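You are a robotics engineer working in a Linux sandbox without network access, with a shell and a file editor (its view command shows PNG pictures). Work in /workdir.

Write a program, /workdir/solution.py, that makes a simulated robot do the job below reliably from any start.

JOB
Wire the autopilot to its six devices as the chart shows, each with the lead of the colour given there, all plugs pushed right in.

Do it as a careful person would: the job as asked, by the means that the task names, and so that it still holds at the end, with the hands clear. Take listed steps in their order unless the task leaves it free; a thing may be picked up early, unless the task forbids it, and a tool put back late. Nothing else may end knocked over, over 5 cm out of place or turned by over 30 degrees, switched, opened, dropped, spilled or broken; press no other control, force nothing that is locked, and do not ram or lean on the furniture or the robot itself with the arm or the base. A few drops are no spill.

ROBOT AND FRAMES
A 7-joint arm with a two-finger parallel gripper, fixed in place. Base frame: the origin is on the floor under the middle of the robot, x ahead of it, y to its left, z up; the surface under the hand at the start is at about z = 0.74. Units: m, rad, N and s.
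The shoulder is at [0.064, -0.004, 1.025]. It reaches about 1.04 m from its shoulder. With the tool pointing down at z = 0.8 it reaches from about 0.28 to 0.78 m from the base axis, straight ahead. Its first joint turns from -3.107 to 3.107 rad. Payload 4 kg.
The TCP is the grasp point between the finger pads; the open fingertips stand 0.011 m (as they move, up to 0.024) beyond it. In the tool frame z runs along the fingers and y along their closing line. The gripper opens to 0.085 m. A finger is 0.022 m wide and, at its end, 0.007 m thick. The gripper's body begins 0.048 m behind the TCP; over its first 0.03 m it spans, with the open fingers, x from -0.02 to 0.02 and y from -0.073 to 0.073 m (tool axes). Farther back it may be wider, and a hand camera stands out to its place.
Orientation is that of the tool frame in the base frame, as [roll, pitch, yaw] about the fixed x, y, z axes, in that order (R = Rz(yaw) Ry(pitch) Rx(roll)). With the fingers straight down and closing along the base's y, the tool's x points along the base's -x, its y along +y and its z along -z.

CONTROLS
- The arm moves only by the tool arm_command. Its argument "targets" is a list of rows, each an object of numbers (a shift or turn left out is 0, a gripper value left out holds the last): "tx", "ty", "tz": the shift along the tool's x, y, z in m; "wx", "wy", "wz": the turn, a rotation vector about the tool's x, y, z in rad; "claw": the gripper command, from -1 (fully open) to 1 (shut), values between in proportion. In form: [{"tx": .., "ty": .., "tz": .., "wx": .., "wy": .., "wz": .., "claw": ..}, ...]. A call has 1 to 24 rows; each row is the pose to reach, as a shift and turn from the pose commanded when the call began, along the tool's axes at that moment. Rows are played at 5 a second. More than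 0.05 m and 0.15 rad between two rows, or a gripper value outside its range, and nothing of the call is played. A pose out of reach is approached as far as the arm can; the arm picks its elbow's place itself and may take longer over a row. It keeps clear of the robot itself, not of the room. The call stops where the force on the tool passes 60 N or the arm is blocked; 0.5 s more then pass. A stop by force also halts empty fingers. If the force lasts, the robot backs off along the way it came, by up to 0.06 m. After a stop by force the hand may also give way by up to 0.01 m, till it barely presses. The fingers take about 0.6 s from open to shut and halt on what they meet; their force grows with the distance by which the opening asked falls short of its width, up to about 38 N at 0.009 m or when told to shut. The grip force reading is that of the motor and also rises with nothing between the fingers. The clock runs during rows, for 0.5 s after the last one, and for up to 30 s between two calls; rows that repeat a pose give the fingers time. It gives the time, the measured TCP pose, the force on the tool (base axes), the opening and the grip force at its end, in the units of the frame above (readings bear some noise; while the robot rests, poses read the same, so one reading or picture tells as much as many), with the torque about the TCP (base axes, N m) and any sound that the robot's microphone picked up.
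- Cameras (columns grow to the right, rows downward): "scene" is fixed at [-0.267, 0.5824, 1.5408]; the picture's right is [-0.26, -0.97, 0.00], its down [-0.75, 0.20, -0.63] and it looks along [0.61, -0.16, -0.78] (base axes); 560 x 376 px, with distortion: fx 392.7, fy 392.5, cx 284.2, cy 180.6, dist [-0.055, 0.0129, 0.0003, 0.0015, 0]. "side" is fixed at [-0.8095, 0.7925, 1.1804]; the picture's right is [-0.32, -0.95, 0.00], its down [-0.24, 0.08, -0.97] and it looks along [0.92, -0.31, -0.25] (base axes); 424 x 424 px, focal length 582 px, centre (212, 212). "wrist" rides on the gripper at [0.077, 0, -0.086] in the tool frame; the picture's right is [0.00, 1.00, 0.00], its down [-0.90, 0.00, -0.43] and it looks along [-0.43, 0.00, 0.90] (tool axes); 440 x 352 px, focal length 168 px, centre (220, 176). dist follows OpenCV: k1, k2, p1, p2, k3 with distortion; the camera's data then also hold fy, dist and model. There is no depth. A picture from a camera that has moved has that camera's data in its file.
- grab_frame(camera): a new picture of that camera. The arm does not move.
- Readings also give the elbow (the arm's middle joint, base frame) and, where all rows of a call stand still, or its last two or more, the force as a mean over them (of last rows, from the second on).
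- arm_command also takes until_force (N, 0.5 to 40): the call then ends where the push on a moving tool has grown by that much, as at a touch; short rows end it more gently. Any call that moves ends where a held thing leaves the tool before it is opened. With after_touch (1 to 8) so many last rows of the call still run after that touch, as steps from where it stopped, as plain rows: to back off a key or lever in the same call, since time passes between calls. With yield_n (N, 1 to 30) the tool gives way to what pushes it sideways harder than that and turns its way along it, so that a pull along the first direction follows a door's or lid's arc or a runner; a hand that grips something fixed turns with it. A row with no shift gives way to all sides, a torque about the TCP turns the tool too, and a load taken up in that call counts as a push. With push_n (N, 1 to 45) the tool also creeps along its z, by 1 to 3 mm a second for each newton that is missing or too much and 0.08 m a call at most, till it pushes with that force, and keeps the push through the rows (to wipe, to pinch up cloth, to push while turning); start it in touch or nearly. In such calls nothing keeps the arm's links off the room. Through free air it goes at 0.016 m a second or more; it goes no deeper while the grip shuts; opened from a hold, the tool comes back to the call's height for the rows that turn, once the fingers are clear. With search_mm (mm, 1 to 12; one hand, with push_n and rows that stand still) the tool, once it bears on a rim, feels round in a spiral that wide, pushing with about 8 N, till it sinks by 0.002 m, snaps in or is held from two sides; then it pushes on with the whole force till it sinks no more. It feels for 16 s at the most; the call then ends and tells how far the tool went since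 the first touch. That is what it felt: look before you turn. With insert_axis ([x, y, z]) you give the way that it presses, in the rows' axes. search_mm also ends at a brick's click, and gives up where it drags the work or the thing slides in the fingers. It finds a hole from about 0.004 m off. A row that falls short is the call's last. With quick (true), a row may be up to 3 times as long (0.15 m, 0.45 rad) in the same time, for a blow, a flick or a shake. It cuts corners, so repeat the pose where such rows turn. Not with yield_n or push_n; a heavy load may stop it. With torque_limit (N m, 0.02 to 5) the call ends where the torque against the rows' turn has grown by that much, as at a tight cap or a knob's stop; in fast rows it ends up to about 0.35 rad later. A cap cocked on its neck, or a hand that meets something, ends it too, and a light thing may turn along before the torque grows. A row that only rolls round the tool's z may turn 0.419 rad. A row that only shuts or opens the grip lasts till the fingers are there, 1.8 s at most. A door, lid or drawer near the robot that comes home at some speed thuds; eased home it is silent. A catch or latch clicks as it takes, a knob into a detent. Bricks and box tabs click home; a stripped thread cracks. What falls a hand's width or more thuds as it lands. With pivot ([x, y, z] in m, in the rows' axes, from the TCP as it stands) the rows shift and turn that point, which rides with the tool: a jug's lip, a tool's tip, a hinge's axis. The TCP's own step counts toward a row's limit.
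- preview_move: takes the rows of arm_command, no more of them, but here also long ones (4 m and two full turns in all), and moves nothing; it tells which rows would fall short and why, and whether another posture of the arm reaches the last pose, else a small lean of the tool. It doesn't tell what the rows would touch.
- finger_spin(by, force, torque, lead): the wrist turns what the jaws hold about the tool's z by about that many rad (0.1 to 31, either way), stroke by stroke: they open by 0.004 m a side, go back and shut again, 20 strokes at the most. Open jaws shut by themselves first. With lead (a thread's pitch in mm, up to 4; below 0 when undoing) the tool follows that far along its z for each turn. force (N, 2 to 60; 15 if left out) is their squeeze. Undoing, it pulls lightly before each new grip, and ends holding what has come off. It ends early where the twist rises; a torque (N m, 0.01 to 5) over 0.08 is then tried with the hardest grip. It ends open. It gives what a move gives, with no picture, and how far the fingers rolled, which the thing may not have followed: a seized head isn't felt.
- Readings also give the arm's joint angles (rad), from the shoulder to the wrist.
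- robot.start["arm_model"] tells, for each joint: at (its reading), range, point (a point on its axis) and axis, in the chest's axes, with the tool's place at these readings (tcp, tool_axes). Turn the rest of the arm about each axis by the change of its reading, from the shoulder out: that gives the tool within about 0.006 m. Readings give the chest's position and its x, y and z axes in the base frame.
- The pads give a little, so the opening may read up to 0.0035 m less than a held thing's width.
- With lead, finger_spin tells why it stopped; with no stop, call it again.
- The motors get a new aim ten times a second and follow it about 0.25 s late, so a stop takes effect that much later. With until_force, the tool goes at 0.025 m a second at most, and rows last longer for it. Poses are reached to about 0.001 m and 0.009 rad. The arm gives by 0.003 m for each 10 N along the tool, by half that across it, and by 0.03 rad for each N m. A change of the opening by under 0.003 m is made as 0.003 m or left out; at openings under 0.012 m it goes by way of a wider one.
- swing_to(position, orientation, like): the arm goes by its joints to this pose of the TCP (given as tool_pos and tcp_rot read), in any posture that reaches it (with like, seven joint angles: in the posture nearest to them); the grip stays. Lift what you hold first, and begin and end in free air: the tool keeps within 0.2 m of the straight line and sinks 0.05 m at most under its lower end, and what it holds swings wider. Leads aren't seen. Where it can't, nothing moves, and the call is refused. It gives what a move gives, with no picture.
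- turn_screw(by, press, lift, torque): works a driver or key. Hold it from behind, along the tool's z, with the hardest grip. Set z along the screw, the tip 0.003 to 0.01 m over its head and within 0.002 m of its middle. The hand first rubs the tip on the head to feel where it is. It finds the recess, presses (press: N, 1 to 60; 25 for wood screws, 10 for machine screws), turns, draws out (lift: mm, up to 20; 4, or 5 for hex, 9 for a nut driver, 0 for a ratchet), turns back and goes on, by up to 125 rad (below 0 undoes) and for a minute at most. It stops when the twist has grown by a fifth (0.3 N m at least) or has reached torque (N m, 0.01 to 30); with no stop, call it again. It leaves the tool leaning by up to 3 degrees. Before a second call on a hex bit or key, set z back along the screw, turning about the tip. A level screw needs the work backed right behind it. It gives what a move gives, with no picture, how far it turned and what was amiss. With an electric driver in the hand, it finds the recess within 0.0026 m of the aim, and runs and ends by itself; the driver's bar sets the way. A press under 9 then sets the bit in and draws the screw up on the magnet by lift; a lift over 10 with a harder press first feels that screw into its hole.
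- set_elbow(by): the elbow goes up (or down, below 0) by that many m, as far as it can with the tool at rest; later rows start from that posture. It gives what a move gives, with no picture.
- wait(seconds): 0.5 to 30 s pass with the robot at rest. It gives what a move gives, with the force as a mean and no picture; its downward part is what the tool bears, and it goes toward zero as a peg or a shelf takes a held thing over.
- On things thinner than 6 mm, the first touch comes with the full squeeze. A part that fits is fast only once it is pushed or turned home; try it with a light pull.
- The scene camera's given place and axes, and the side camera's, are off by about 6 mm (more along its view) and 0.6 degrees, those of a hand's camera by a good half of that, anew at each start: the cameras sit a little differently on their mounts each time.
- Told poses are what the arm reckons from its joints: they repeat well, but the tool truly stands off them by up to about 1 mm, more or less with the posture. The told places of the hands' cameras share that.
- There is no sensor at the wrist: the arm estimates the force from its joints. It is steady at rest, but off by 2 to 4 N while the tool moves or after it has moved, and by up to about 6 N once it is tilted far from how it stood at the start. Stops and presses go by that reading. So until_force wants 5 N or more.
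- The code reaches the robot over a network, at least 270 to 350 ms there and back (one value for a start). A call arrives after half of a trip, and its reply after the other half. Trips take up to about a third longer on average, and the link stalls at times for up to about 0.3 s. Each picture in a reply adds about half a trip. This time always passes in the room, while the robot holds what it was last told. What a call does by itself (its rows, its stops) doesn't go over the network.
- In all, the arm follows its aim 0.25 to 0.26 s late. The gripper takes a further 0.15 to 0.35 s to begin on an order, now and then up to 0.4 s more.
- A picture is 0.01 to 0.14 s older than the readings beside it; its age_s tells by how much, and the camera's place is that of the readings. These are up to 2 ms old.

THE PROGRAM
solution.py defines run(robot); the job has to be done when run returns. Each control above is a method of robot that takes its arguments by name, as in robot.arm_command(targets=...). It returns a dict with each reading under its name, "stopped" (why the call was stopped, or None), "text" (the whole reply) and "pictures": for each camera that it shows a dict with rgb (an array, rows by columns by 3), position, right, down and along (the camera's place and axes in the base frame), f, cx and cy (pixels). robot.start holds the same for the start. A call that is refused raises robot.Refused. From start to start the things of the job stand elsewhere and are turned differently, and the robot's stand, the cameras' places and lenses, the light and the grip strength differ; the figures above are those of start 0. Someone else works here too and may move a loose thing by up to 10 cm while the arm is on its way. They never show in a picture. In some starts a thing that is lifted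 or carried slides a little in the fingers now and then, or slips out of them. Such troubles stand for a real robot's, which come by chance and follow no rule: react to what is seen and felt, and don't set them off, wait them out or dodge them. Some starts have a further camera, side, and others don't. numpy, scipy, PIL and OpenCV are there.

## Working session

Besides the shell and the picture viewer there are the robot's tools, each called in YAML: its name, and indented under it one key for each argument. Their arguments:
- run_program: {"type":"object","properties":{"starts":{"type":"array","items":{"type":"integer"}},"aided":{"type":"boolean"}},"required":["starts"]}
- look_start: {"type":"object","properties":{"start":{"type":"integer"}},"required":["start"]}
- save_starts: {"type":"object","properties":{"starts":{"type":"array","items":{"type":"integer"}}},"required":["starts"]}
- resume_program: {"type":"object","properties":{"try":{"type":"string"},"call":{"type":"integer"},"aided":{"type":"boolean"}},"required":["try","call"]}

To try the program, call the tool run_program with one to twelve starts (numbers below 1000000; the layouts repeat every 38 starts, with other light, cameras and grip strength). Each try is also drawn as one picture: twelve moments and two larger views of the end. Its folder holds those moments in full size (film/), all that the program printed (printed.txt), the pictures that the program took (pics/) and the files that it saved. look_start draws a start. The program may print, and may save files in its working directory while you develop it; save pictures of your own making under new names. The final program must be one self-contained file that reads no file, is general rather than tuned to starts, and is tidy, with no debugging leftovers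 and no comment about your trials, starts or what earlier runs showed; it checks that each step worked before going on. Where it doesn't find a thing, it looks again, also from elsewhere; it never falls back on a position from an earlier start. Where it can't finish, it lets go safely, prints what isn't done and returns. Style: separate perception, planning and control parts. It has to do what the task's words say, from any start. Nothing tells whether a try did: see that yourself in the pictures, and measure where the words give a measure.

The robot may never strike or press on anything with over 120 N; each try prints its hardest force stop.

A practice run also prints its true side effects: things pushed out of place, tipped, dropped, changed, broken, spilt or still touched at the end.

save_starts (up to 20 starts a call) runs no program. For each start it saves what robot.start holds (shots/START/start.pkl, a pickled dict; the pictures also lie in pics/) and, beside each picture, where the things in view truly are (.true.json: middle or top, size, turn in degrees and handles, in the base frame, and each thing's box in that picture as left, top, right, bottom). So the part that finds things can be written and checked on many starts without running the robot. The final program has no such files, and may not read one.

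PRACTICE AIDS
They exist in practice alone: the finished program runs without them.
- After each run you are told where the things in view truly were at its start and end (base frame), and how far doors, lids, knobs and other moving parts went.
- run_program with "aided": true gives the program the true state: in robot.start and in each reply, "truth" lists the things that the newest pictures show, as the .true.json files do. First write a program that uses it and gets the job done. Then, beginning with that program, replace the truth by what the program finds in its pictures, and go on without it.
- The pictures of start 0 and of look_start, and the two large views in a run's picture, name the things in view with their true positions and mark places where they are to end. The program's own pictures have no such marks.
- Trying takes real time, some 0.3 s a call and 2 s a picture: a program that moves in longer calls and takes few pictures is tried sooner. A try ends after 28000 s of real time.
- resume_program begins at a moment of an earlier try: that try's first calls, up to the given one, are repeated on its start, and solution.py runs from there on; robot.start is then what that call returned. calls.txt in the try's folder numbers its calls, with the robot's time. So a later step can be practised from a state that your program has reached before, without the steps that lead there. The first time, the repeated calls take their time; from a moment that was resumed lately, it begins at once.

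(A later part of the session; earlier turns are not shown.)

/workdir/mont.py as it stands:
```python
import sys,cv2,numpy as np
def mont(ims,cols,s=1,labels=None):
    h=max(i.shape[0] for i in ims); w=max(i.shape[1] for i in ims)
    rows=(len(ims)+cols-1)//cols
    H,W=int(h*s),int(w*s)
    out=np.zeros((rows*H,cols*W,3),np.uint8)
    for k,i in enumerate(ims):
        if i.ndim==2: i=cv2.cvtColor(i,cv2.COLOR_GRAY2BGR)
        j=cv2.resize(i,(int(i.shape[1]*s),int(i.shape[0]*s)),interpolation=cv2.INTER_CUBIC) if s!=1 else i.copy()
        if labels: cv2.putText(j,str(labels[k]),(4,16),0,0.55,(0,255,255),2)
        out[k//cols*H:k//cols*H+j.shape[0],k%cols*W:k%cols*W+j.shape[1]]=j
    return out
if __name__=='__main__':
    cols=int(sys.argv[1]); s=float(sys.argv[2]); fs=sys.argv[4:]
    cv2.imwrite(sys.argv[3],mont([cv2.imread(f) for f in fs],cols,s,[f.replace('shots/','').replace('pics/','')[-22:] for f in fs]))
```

View /workdir/v/a.png

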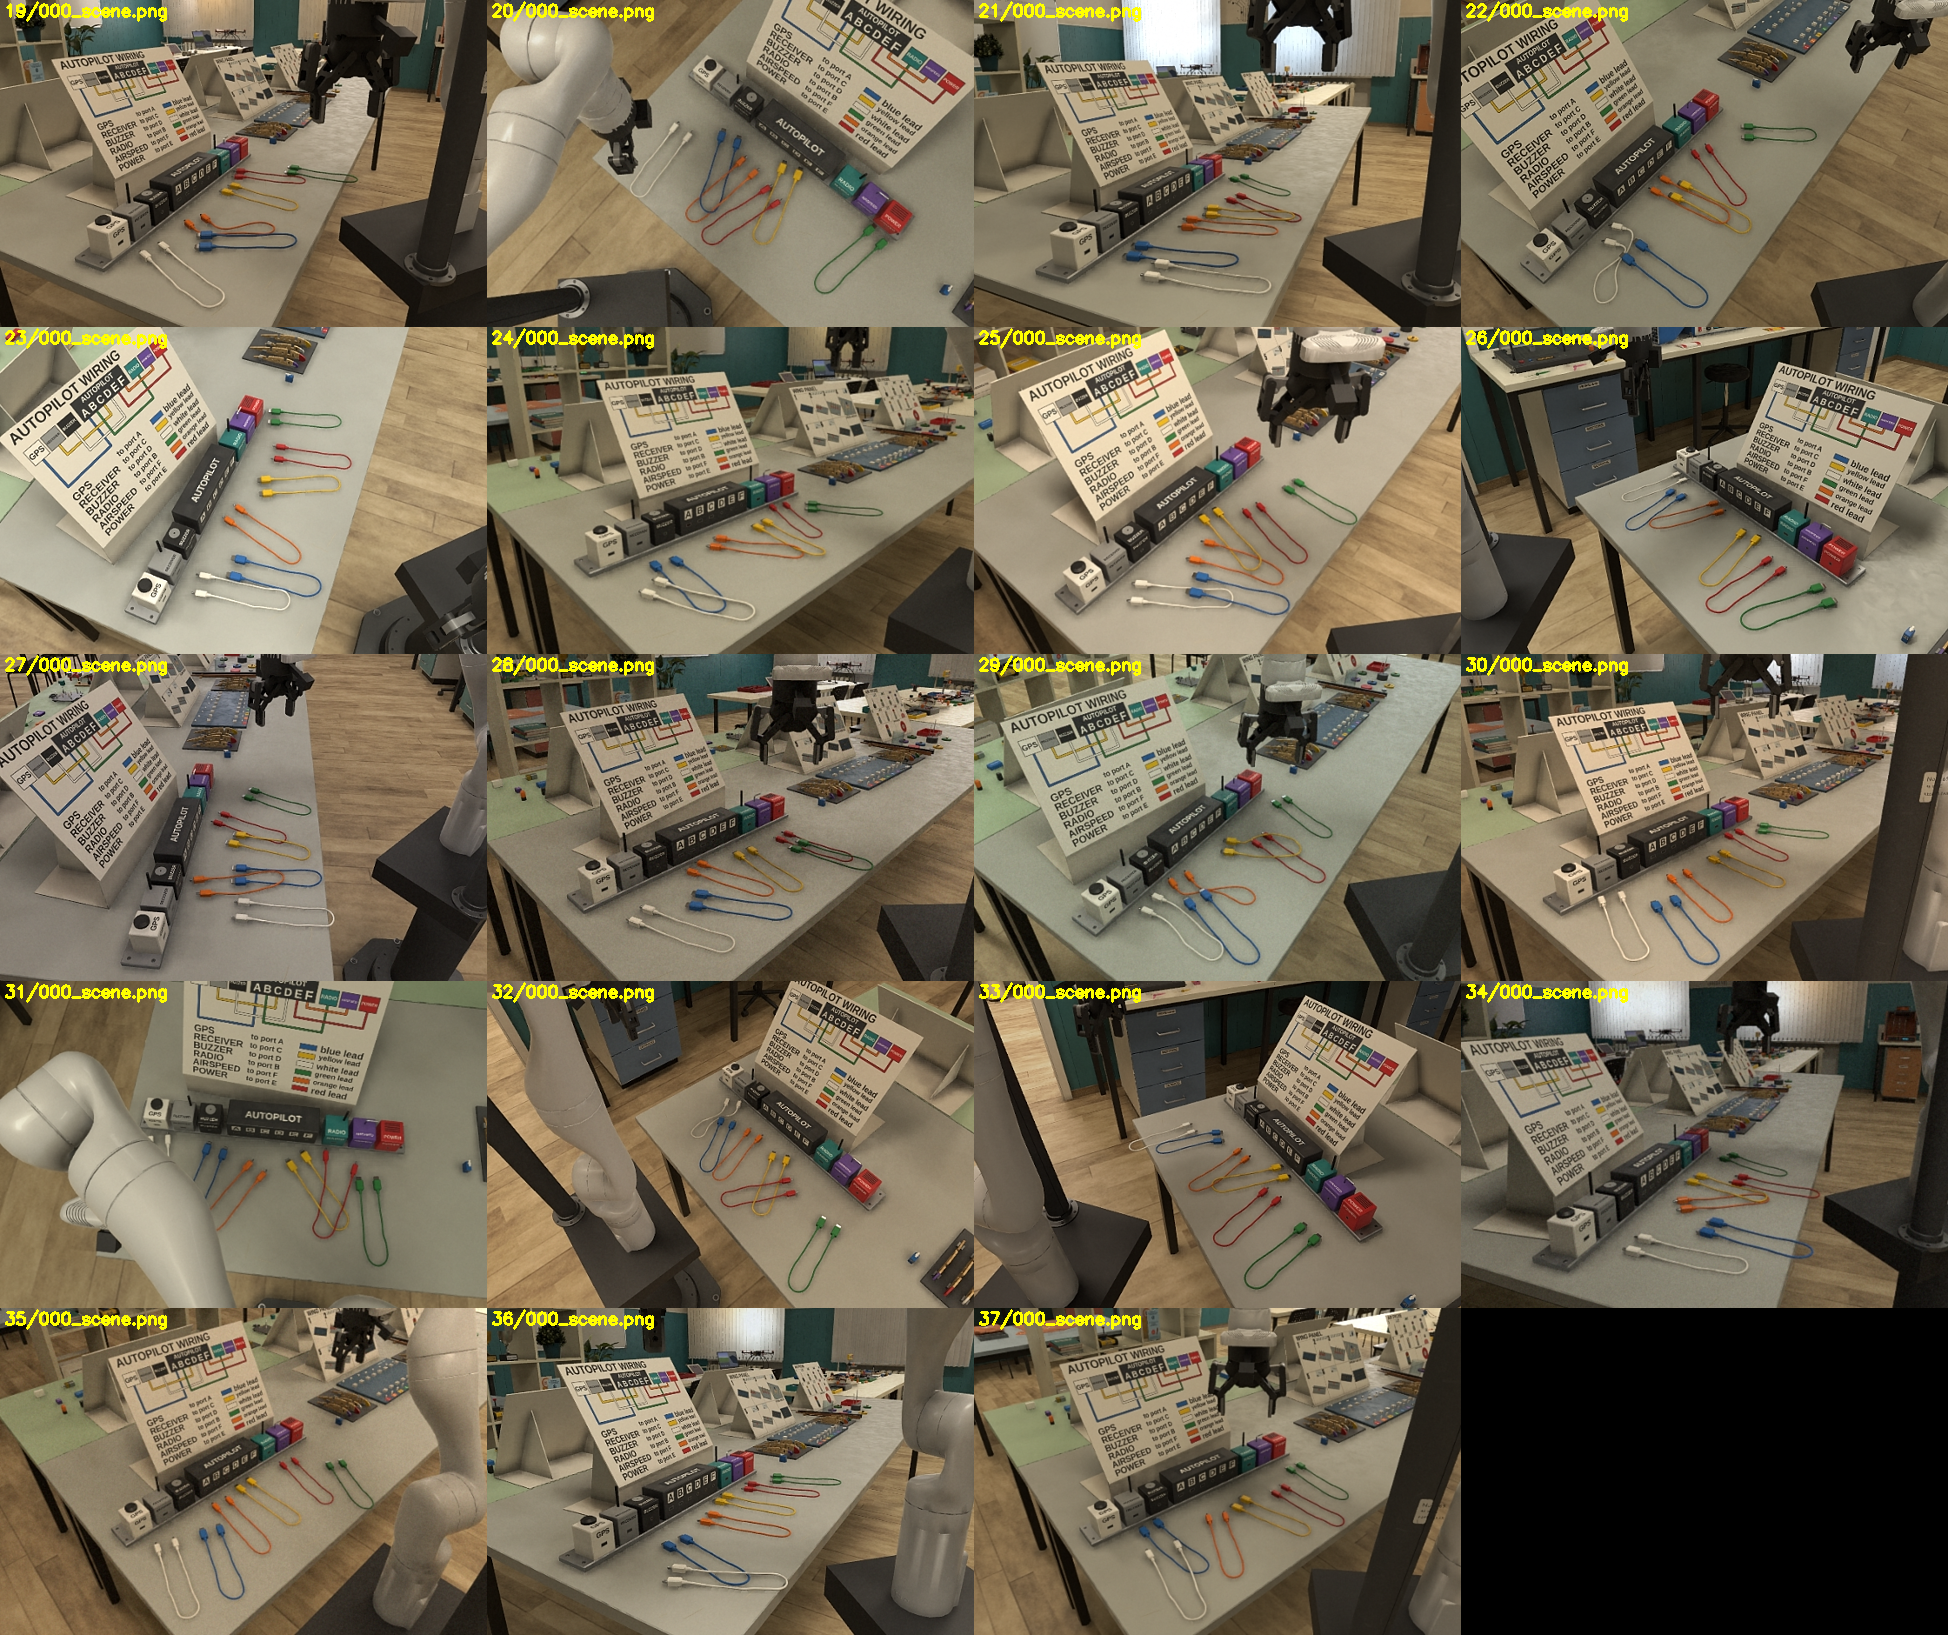

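```bash
cd /workdir; cat > dev.py <<'E'
import numpy as np, cv2, json, pickle
def load(png):
    c=json.load(open(png[:-4]+'.json'))
    for k in ('position','right','down','along','dist'):
        if k in c: c[k]=np.array(c[k],float)
    c['rgb']=cv2.imread(png)[:,:,::-1].copy()
    return c
def Rc(c):
    R=np.array([c['right'],c['down'],c['along']]); u,_,v=np.linalg.svd(R); return u@v
def K(c): return np.array([[c['f'],0,c['cx']],[0,c.get('fy',c['f']),c['cy']],[0,0,1.]])
def ray(c,uv):
    n=cv2.undistortPoints(np.array(uv,float).reshape(-1,1,2),K(c),c.get('dist',np.zeros(5))).reshape(-1,2)
    return np.c_[n,np.ones(len(n))]@Rc(c)
def onz(c,uv,z):
    d=ray(c,uv); return c['position']+d*((z-c['position'][2])/d[:,2:3])
def proj(c,P):
    q=(np.array(P,float).reshape(-1,3)-c['position'])@Rc(c).T
    return cv2.projectPoints(q,np.zeros(3),np.zeros(3),K(c),c.get('dist',np.zeros(5)))[0].reshape(-1,2)
def tri(obs):
    A=np.zeros((3,3));b=np.zeros(3)
    for c,uv in obs:
        d=ray(c,uv)[0]; d/=np.linalg.norm(d); M=np.eye(3)-np.outer(d,d); A+=M; b+=M@c['position']
    return np.linalg.solve(A,b)
E
python3 - <<'E'
from dev import *
np.set_printoptions(precision=4,suppress=True)
s=load('shots/0/pics/000_scene.png'); d=load('shots/0/pics/000_side.png'); w=load('shots/0/pics/000_wrist.png')
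print(onz(s,np.array([[500,833],[925,318],[427,790]])/3,0.746))
print(onz(d,np.array([[207,968],[686,682],[112,942]])/3,0.746))
for a,b in [((672,575),(415,735)),((812,395),(570,668)),((535,768),(260,890)),((165,265),None),((450,612),(165,750)),((768,303),(512,617)),((607,-5),(355,297))]:
    if b: print(tri([(s,np.array(a)/3),(d,np.array(b)/3)]))
E
```

```text
[[0.1531 0.7364 0.746 ]
 [0.615  0.2716 0.746 ]
 [0.2017 0.787  0.746 ]]
[[0.1441 0.733  0.746 ]
 [0.6177 0.2675 0.746 ]
 [0.1984 0.7832 0.746 ]]
[0.293  0.5779 0.8251]
[0.4673 0.4224 0.8125]
[0.182  0.6994 0.775 ]
[0.2954 0.7415 0.8313]
[0.5813 0.4381 0.8284]
[0.682  0.5391 1.089 ]
```

```bash
cd /workdir; cat > base.py <<'E'
import numpy as np, cv2, pickle, time
from scipy.spatial.transform import Rotation as Rot
np.set_printoptions(precision=4,suppress=True,linewidth=160)
UP=np.array([0,0,1.])
def tool_rot(v,tilt=0.):
    """v: horizontal heading; camera behind; tilt>0 leans the fingers forward"""
    v=np.array([v[0],v[1],0.]); v/=np.linalg.norm(v)
    z=-UP*np.cos(tilt)+v*np.sin(tilt); x=-v*np.cos(tilt)-UP*np.sin(tilt)
    return np.c_[x,np.cross(z,x),z]
class Arm:
    def __init__(s,robot):
        s.r=robot; s.take(robot.start); s.pc,s.Rc=s.p.copy(),s.R.copy(); s.log=[]
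    def take(s,o):
        s.o=o; s.p=np.array(o['tool_pos']); s.R=Rot.from_euler('xyz',o['tcp_rot']).as_matrix(); s.F=np.array(o['wrist_force'])
    def rows(s,p,R,step=0.04,rstep=0.13,n=None):
        d=s.Rc.T@(np.array(p)-s.pc); w=Rot.from_matrix(s.Rc.T@R).as_rotvec()
        n=n or int(max(1,np.ceil(np.linalg.norm(d)/step),np.ceil(np.linalg.norm(w)/rstep)))
        return [dict(zip(('tx','ty','tz','wx','wy','wz'),map(float,np.r_[d,w]*(k+1)/n))) for k in range(n)]
    def move(s,p,R=None,claw=None,hold=0,step=0.04,n=None,**kw):
        R=s.Rc if R is None else R
        while True:
            rows=s.rows(p,R,step,n=n); last=len(rows)+hold<=24
            rows=rows+[dict(rows[-1]) for _ in range(hold)] if last else rows[:20]
            if claw is not None:
                for r in rows: r['claw']=claw
            o=s.r.arm_command(targets=rows,**kw); s.take(o)
            r=rows[-1]
            s.pc=s.pc+s.Rc@np.array([r['tx'],r['ty'],r['tz']]); s.Rc=s.Rc@Rot.from_rotvec([r['wx'],r['wy'],r['wz']]).as_matrix()
            if o['stopped']: s.pc,s.Rc=s.p.copy(),s.R.copy()
            if last or o['stopped']: return o
    def err(s): return (s.p-s.pc)*1e3, Rot.from_matrix(s.R@s.Rc.T).as_rotvec()*1e3
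E
cat > e1.py <<'E'
def run(robot):
    a=Arm(robot)
    u=np.array([.709,-.705,0]); v=np.array([.705,.709,0]); c=np.array([.382,.502,.74])
    log=[]
    def go(uu,vv,z,tilt,claw=None,yaw=0):
        t=time.time()
        o=a.move(c+u*uu+v*vv+UP*z,tool_rot(v*np.cos(yaw)+u*np.sin(yaw),tilt),claw,hold=2)
        print(o['t'],list(o['pictures']),o['stopped'],*a.err(),o['joint angles'],o['wrist_force'],time.time()-t)
        if not log: print(o['text'])
        if 'wrist' not in o['pictures']:
            o=robot.grab_frame(camera='wrist')
            if not log: print(o['text'],list(o))
        log.append(o)
    go(0,-.12,.25,0)
    go(0,-.10,.16,0.3)
    go(0,-.05,.08,0.3)
    for uu in (-.26,-.19,-.10,-.03,.03,.10,.19,.26):
        go(uu,-.02,.07,0.45)
    go(.26,-.02,.05,0.0,0.6)
    go(0,-.015,.045,0.0,0.6)
    go(0,-.015,.045,0.3,1)
    pickle.dump(log,open('log.pkl','wb'))
E
cat base.py e1.py > solution.py
```

```text
(no output)
```

run_program:
  starts: [0]
  aided: true

```text
start 0: the program ran to its end; ended at 35 s after 28 calls; force stops 0; side effects: none; picture: runs/003_start0/film.png
truly, at the start (base frame, m): blue lead middle [0.16, 0.445, 0.744]; blue plug middle [0.201, 0.554, 0.746], turned -9.0 degrees; blue plug middle [0.159, 0.559, 0.746], turned -9.0 degrees; yellow lead middle [0.244, 0.422, 0.743]; yellow plug middle [0.359, 0.419, 0.746], turned -79.0 degrees; yellow plug middle [0.353, 0.46, 0.746], turned -81.0 degrees; white lead middle [-0.003, 0.528, 0.742]; white plug middle [0.103, 0.574, 0.746], turned -56.0 degrees; white plug middle [0.079, 0.609, 0.746], turned -56.0 degrees; green lead middle [0.42, 0.144, 0.744]; green plug middle [0.488, 0.237, 0.746], turned -42.0 degrees; green plug middle [0.497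, 0.221, 0.746], turned -40.0 degrees; orange lead middle [0.209, 0.389, 0.744]; orange plug middle [0.233, 0.499, 0.747], turned -26.0 degrees; orange plug middle [0.277, 0.487, 0.747], turned -23.0 degrees; red lead middle [0.387, 0.193, 0.742]
truly, at the end (base frame, m): blue lead middle [0.16, 0.445, 0.744]; blue plug middle [0.201, 0.554, 0.746], turned -9.0 degrees; blue plug middle [0.159, 0.559, 0.746], turned -9.0 degrees; yellow lead middle [0.244, 0.422, 0.743]; yellow plug middle [0.359, 0.419, 0.746], turned -79.0 degrees; yellow plug middle [0.353, 0.46, 0.746], turned -81.0 degrees; white lead middle [-0.003, 0.528, 0.742]; white plug middle [0.103, 0.574, 0.746], turned -56.0 degrees; white plug middle [0.079, 0.609, 0.746], turned -56.0 degrees; green lead middle [0.42, 0.144, 0.744]; green plug middle [0.488, 0.237, 0.746], turned -42.0 degrees; green plug middle [0.497, 0.221, 0.746], turned -40.0 degrees; orange lead middle [0.209, 0.389, 0.744]; orange plug middle [0.233, 0.499, 0.747], turned -26.0 degrees; orange plug middle [0.277, 0.487, 0.747], turned -23.0 degrees; red lead middle [0.387, 0.193, 0.742]
 [1.2, 0.9, 0.0] 2.9437694549560547
t: 2.5
tool_pos: [0.2973, 0.4172, 0.99]
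tcp_rot: [-3.141, 0.0, -2.352]
wrist_force: [1.2, 0.9, 0.0]
mean force: [0.87, 1.23, -0.25]
moment: [-0.2, 0.18, 0.02]
finger_gap: 0.0852
grasp_force: 0.1
joint angles: [0.901, 0.466, -0.234, 1.45, 0.11, 1.237, 2.784]
elbow: [0.1809, 0.1429, 1.401]
joints allow a turn about the tool's z of: [6.283, -1.047]
chest position: [0.0, -0.0001, 1.0247]
chest axes: [[1.0, 0.0, 0.0], [0.0, 1.0, 0.0], [0.0, 0.0, 1.0]]
taken ['stopped', 'text', 'taken', 'truth', 'pictures']
4.9 [] None [-0.1  0.   0.3] [ 0.3997  0.401  -2.4592] [0.806, 0.473, -0.401, 1.857, 0.504, 0.614, 2.402] [1.7, 1.8, -1.0] 2.3816051483154297
7.3 [] None [-0.45 -0.15  0.1 ] [ 0.3997  0.401  -2.4592] [0.864, 0.688, -0.304, 1.778, 0.623, 0.482, 2.328] [2.2, 1.4, -1.5] 2.46309494972229
10.5 [] None [-0.76 -0.12  0.3 ] [ 1.1575 -1.6717 -2.8119] [1.461, 0.909, -0.113, 1.339, 0.667, 0.654, 1.923] [1.5, 1.3, -0.3] 3.336487054824829
12.7 [] None [-0.19 -0.47  0.4 ] [ 2.4284 -0.397  -1.9402] [1.367, 0.827, -0.094, 1.529, 0.712, 0.52, 1.93] [0.5, 1.4, -1.2] 2.128221035003662
15.1 [] None [-0.1  -0.32  0.2 ] [ 1.674  -1.1541 -4.4568] [1.23, 0.75, -0.063, 1.714, 0.757, 0.363, 1.986] [1.2, 2.3, -1.5] 2.414170503616333
17.2 [] None [-0.13 -0.77  0.7 ] [ 2.428  -0.3994 -3.9402] [1.089, 0.709, -0.066, 1.817, 0.803, 0.267, 2.053] [1.0, 0.5, -0.6] 2.281773805618286
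19.4 [] None [-0.87 -0.47  0.4 ] [ 2.428  -0.3994 -3.9402] [0.942, 0.686, -0.094, 1.874, 0.84, 0.204, 2.129] [0.5, 1.5, -2.5] 2.189340114593506
21.6 [] None [-0.6  -0.82  0.5 ] [ 1.6752 -1.1524 -2.4568] [0.728, 0.679, -0.173, 1.908, 0.88, 0.169, 2.248] [-0.9, -1.2, -0.1] 1.8431551456451416
24.0 [] None [-1.71  0.23  0.8 ] [ 2.4284 -0.397  -1.9402] [0.41, 0.709, -0.337, 1.89, 0.881, 0.187, 2.468] [-3.0, -0.9, -1.7] 1.8735778331756592
26.3 [] None [-0.84 -0.62  0.5 ] [ 2.4294 -0.3909  3.0598] [0.141, 0.771, -0.515, 1.827, 0.887, 0.262, 2.658] [-3.4, 0.9, -0.7] 1.7629477977752686
28.9 [] None [11.46 -7.92 25.5 ] [  5.8755 -35.0775  -9.9319] [0.218, 0.955, -0.648, 1.307, 0.623, 1.049, 2.964] [2.6, -15.8, 35.1] 2.3306620121002197
31.0 [] stopped in row 4: the held thing left the tool; the commanded pose is now the measured one [0. 0. 0.] [0. 0. 0.] [0.321, 0.93, -0.585, 1.374, 0.841, 1.052, 2.754] [10.3, -10.8, 2.0] 1.8264124393463135
34.3 [] None [-19.925   8.435   2.1  ] [-5.9501 23.9859 24.245 ] [0.723, 0.867, -0.578, 1.658, 0.935, 0.616, 2.128] [-1.0, -3.4, 0.8] 4.291568756103516
```

```bash
cd /workdir; ls runs/003_start0 runs/003_start0/*/; cat runs/003_start0/calls.txt | cut -c1-200 | tail -12; python3 mont.py 4 1.1 v/a.png runs/003_start0/pics/*wrist.png
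```

```text
runs/003_start0:
calls.txt
film
film.png
log.pkl
pics
printed.txt
solution.py

runs/003_start0/film/:
00_0s.png
01_5s.png
02_5s.png
03_10s.png
04_17s.png
05_17s.png
06_24s.png
07_24s.png
08_29s.png
09_34s.png
10_34s.png
11_35s.png

runs/003_start0/pics/:
000_scene.json
000_scene.png
000_side.json
000_side.png
000_wrist.json
000_wrist.png
002_wrist.json
002_wrist.png
004_wrist.json
004_wrist.png
007_wrist.json
007_wrist.png
010_wrist.json
010_wrist.png
012_wrist.json
012_wrist.png
014_wrist.json
014_wrist.png
017_wrist.json
017_wrist.png
019_wrist.json
019_wrist.png
021_wrist.json
021_wrist.png
024_wrist.json
024_wrist.png
026_wrist.json
026_wrist.png
028_wrist.json
028_wrist.png
031_wrist.json
031_wrist.png
034_wrist.json
034_wrist.png
17 21.6 s arm_command
18 22.0 s grab_frame
19 24.0 s arm_command
20 24.4 s grab_frame
21 26.3 s arm_command
22 26.6 s grab_frame
23 28.9 s arm_command
24 29.3 s grab_frame
25 31.0 s arm_command
26 31.4 s grab_frame
27 34.3 s arm_command
28 34.7 s grab_frame
```

View /workdir/runs/003_start0/film.png

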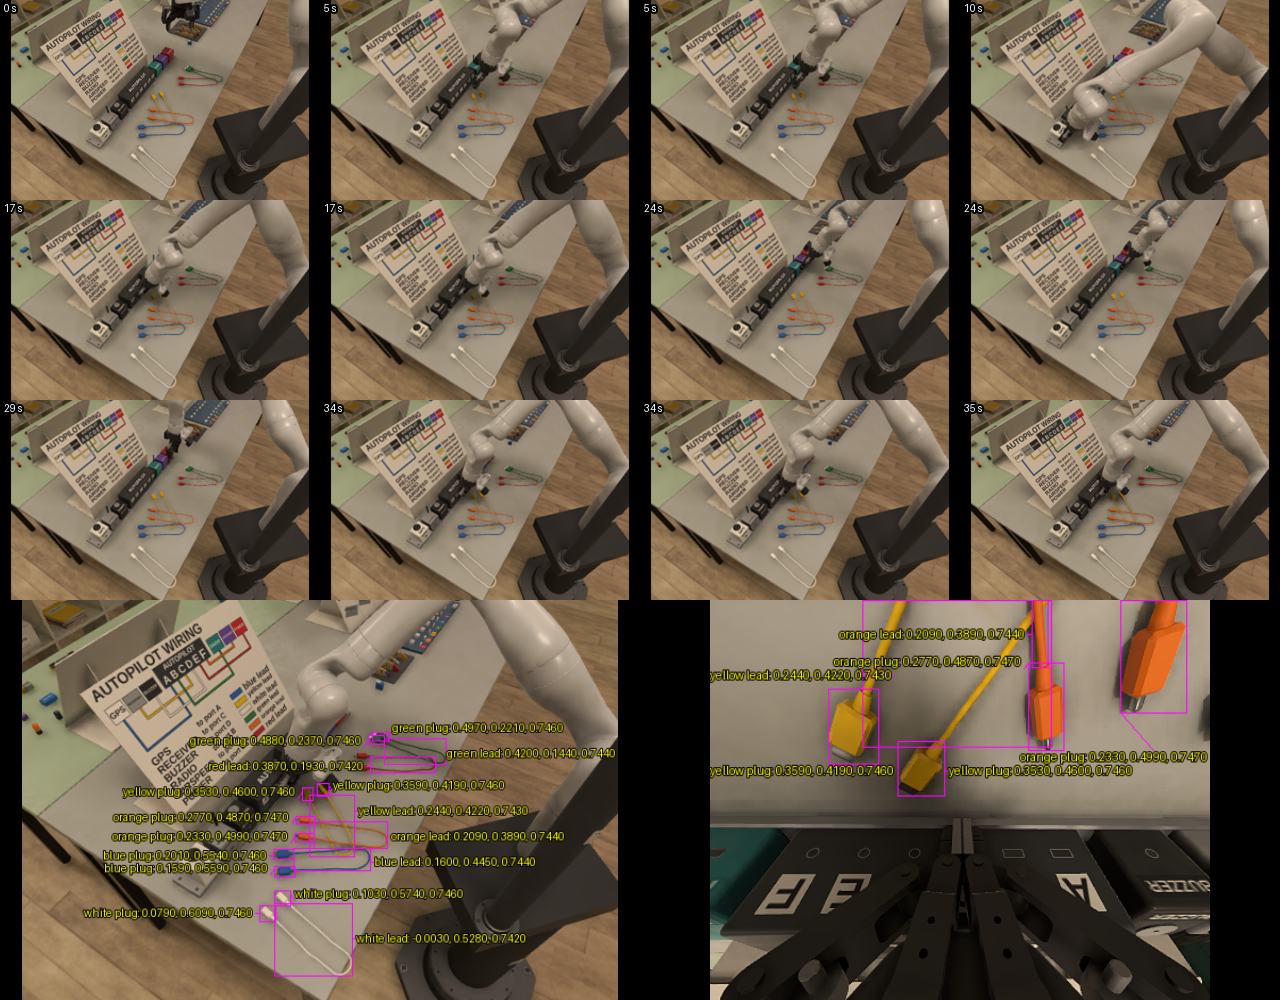

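View /workdir/v/a.png

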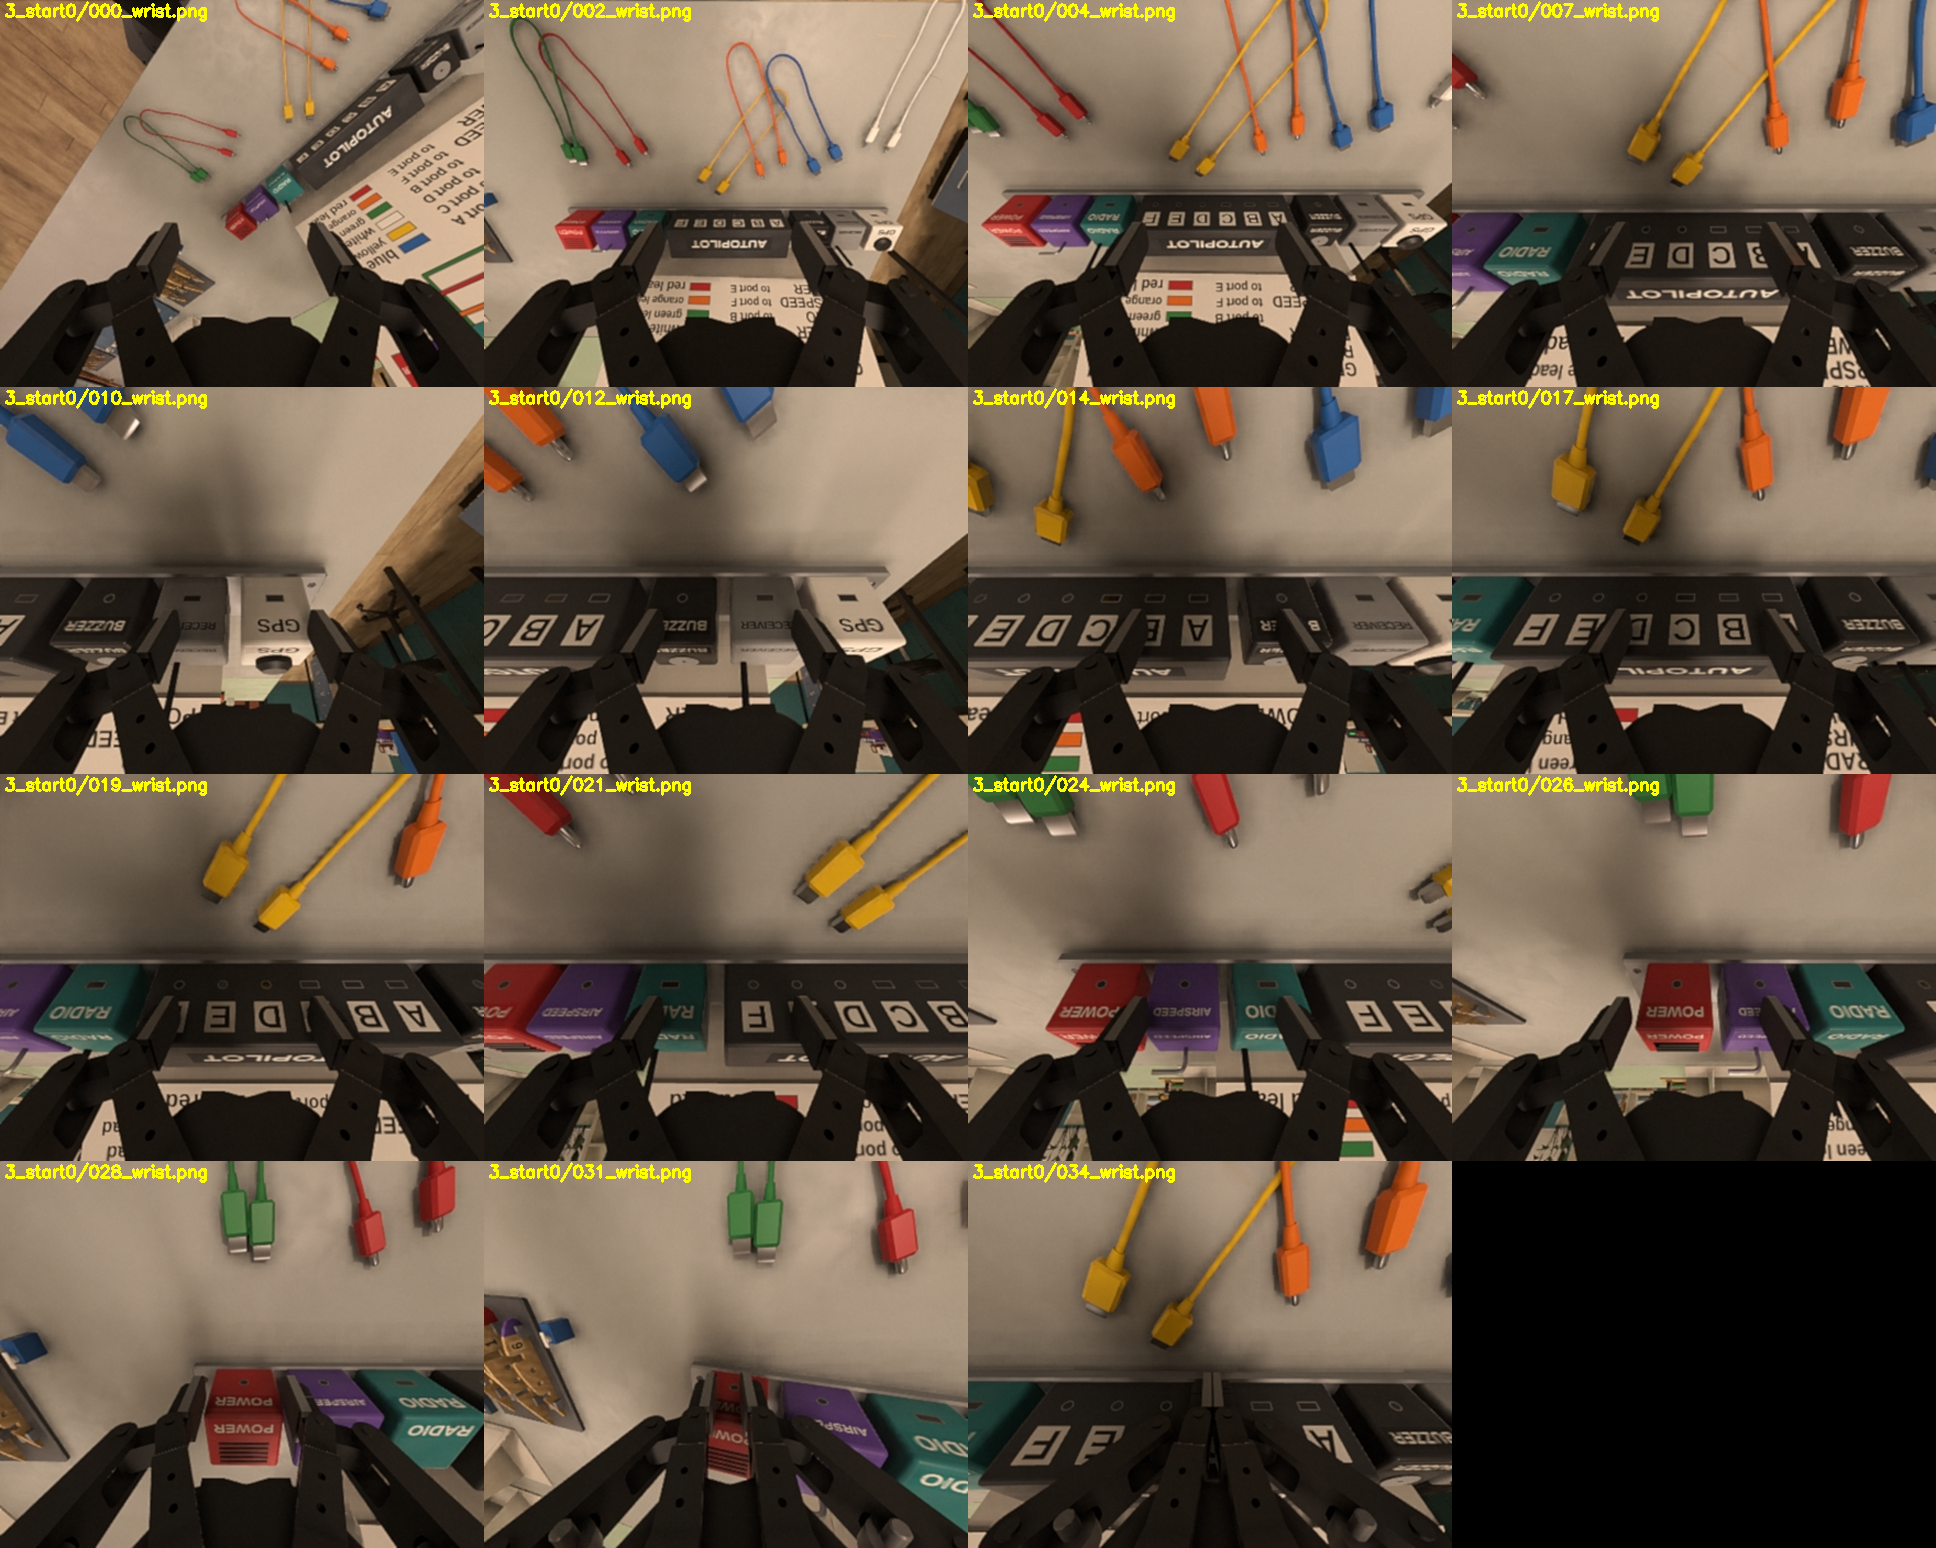

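```bash
cd /workdir; cat runs/003_start0/pics/017_wrist.json; echo; python3 - <<'E'
from dev import *
from mont import mont
ims=[]
for n in (4,10,14,24):
    im=cv2.imread(f'runs/003_start0/pics/{n:03d}_wrist.png')[160:270]
    ims.append(im)
cv2.imwrite('v/a.png',mont(ims,1,4))
L=pickle.load(open('runs/003_start0/log.pkl','rb'))
for o in L: print(o['text'], o['pictures']['wrist']['position'],o['pictures']['wrist']['along'])
print([t['name'] for t in L[0]['truth']] if isinstance(L[0]['truth'],list) else L[0]['truth'])
print([t for t in L[-3]['truth']] if isinstance(L[0]['truth'],list) else L[0]['truth'])
E
```

```text
{"position": [0.2701, 0.4338, 0.8547], "right": [-0.7071, 0.7071, 0.0002], "down": [0.442, 0.4418, 0.7807], "along": [0.552, 0.552, -0.625], "f": 167.7, "cx": 220.0, "cy": 176.0, "age_s": 0.107}
taken [0.2426 0.3634 1.0766] [ 0.303   0.305  -0.9029]
taken [0.241  0.3618 0.9597] [ 0.4786  0.4796 -0.7354]
taken [0.2758 0.3973 0.8797] [ 0.4783  0.4792 -0.736 ]
taken [0.1069 0.5961 0.8543] [ 0.5517  0.5528 -0.6245]
taken [0.1567 0.5467 0.8543] [ 0.5517  0.5528 -0.6245]
taken [0.2207 0.4833 0.8539] [ 0.552   0.5523 -0.6247]
taken [0.2701 0.4338 0.8547] [ 0.552  0.552 -0.625]
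taken [0.3123 0.3915 0.8546] [ 0.5515  0.5522 -0.6252]
taken [0.362  0.3419 0.8545] [ 0.5518  0.5516 -0.6255]
taken [0.4251 0.2791 0.8547] [ 0.5507  0.5532 -0.6252]
taken [0.476  0.2287 0.8546] [ 0.5475  0.5563 -0.6251]
taken [0.5053 0.2426 0.8992] [ 0.3381  0.3062 -0.8898]
taken [0.4933 0.2551 0.8932] [ 0.4574  0.1745 -0.872 ]
taken [0.2845 0.4289 0.8487] [ 0.4482  0.4875 -0.7494]
['blue lead', 'blue plug', 'blue plug', 'yellow lead', 'yellow plug', 'yellow plug', 'white lead', 'white plug', 'white plug', 'green lead', 'green plug', 'green plug', 'orange lead', 'orange plug', 'orange plug', 'red lead']
[{'name': 'blue lead', 'centre': [0.16, 0.445, 0.744], 'corners': [[0.165, 0.372, 0.744], [0.197, 0.529, 0.746], [0.155, 0.534, 0.746], [0.133, 0.378, 0.742]], 'top_z': 0.746}, {'name': 'blue plug', 'centre': [0.201, 0.554, 0.746], 'size': [0.017, 0.013, 0.034], 'yaw': -9.0, 'tilt': 90, 'foot_top_z': [0.74, 0.753]}, {'name': 'blue plug', 'centre': [0.159, 0.559, 0.746], 'size': [0.017, 0.013, 0.034], 'yaw': -9.0, 'tilt': 90, 'foot_top_z': [0.74, 0.753]}, {'name': 'yellow lead', 'centre': [0.244, 0.422, 0.743], 'corners': [[0.335, 0.414, 0.746], [0.328, 0.456, 0.746], [0.17, 0.429, 0.742], [0.177, 0.395, 0.742]], 'top_z': 0.746}, {'name': 'yellow plug', 'centre': [0.359, 0.419, 0.746], 'size': [0.017, 0.013, 0.034], 'yaw': -79.0, 'tilt': 90, 'foot_top_z': [0.74, 0.753]}, {'name': 'yellow plug', 'centre': [0.353, 0.46, 0.746], 'size': [0.017, 0.013, 0.034], 'yaw': -81.0, 'tilt': 90, 'foot_top_z': [0.74, 0.753]}, {'name': 'white lead', 'centre': [-0.003, 0.528, 0.742], 'corners': [[0.082, 0.56, 0.746], [0.058, 0.595, 0.746], [-0.074, 0.499, 0.742], [-0.058, 0.472, 0.742]], 'top_z': 0.746}, {'name': 'white plug', 'centre': [0.103, 0.574, 0.746], 'size': [0.013, 0.013, 0.034],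 'yaw': -56.0, 'tilt': 90, 'foot_top_z': [0.74, 0.753]}, {'name': 'white plug', 'centre': [0.079, 0.609, 0.746], 'size': [0.013, 0.013, 0.034], 'yaw': -56.0, 'tilt': 90, 'foot_top_z': [0.74, 0.753]}, {'name': 'green lead', 'centre': [0.42, 0.144, 0.744], 'corners': [[0.387, 0.079, 0.742], [0.481, 0.202, 0.747], [0.472, 0.219, 0.746], [0.364, 0.096, 0.744]], 'top_z': 0.747}, {'name': 'green plug', 'centre': [0.488, 0.237, 0.746], 'size': [0.017, 0.013, 0.034], 'yaw': -42.0, 'tilt': 90, 'foot_top_z': [0.74, 0.753]}, {'name': 'green plug', 'centre': [0.497, 0.221, 0.746], 'size': [0.017, 0.013, 0.034], 'yaw': -40.0, 'tilt': 90, 'foot_top_z': [0.74, 0.753]}, {'name': 'orange lead', 'centre': [0.209, 0.389, 0.744], 'corners': [[0.193, 0.316, 0.742], [0.267, 0.464, 0.747], [0.222, 0.476, 0.747], [0.166, 0.327, 0.742]], 'top_z': 0.747}, {'name': 'orange plug', 'centre': [0.233, 0.499, 0.747], 'size': [0.013, 0.013, 0.034], 'yaw': -26.0, 'tilt': 88, 'foot_top_z': [0.74, 0.754]}, {'name': 'orange plug', 'centre': [0.277, 0.487, 0.747], 'size': [0.013, 0.013, 0.034], 'yaw': -23.0, 'tilt': 89, 'foot_top_z': [0.74, 0.753]}, {'name': 'red lead', 'centre': [0.387, 0.193, 0.742], 'corners': [[0.388, 0.118, 0.742], [0.431, 0.272, 0.746], [0.39, 0.284, 0.746], [0.355, 0.124, 0.742]], 'top_z': 0.746}]
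```

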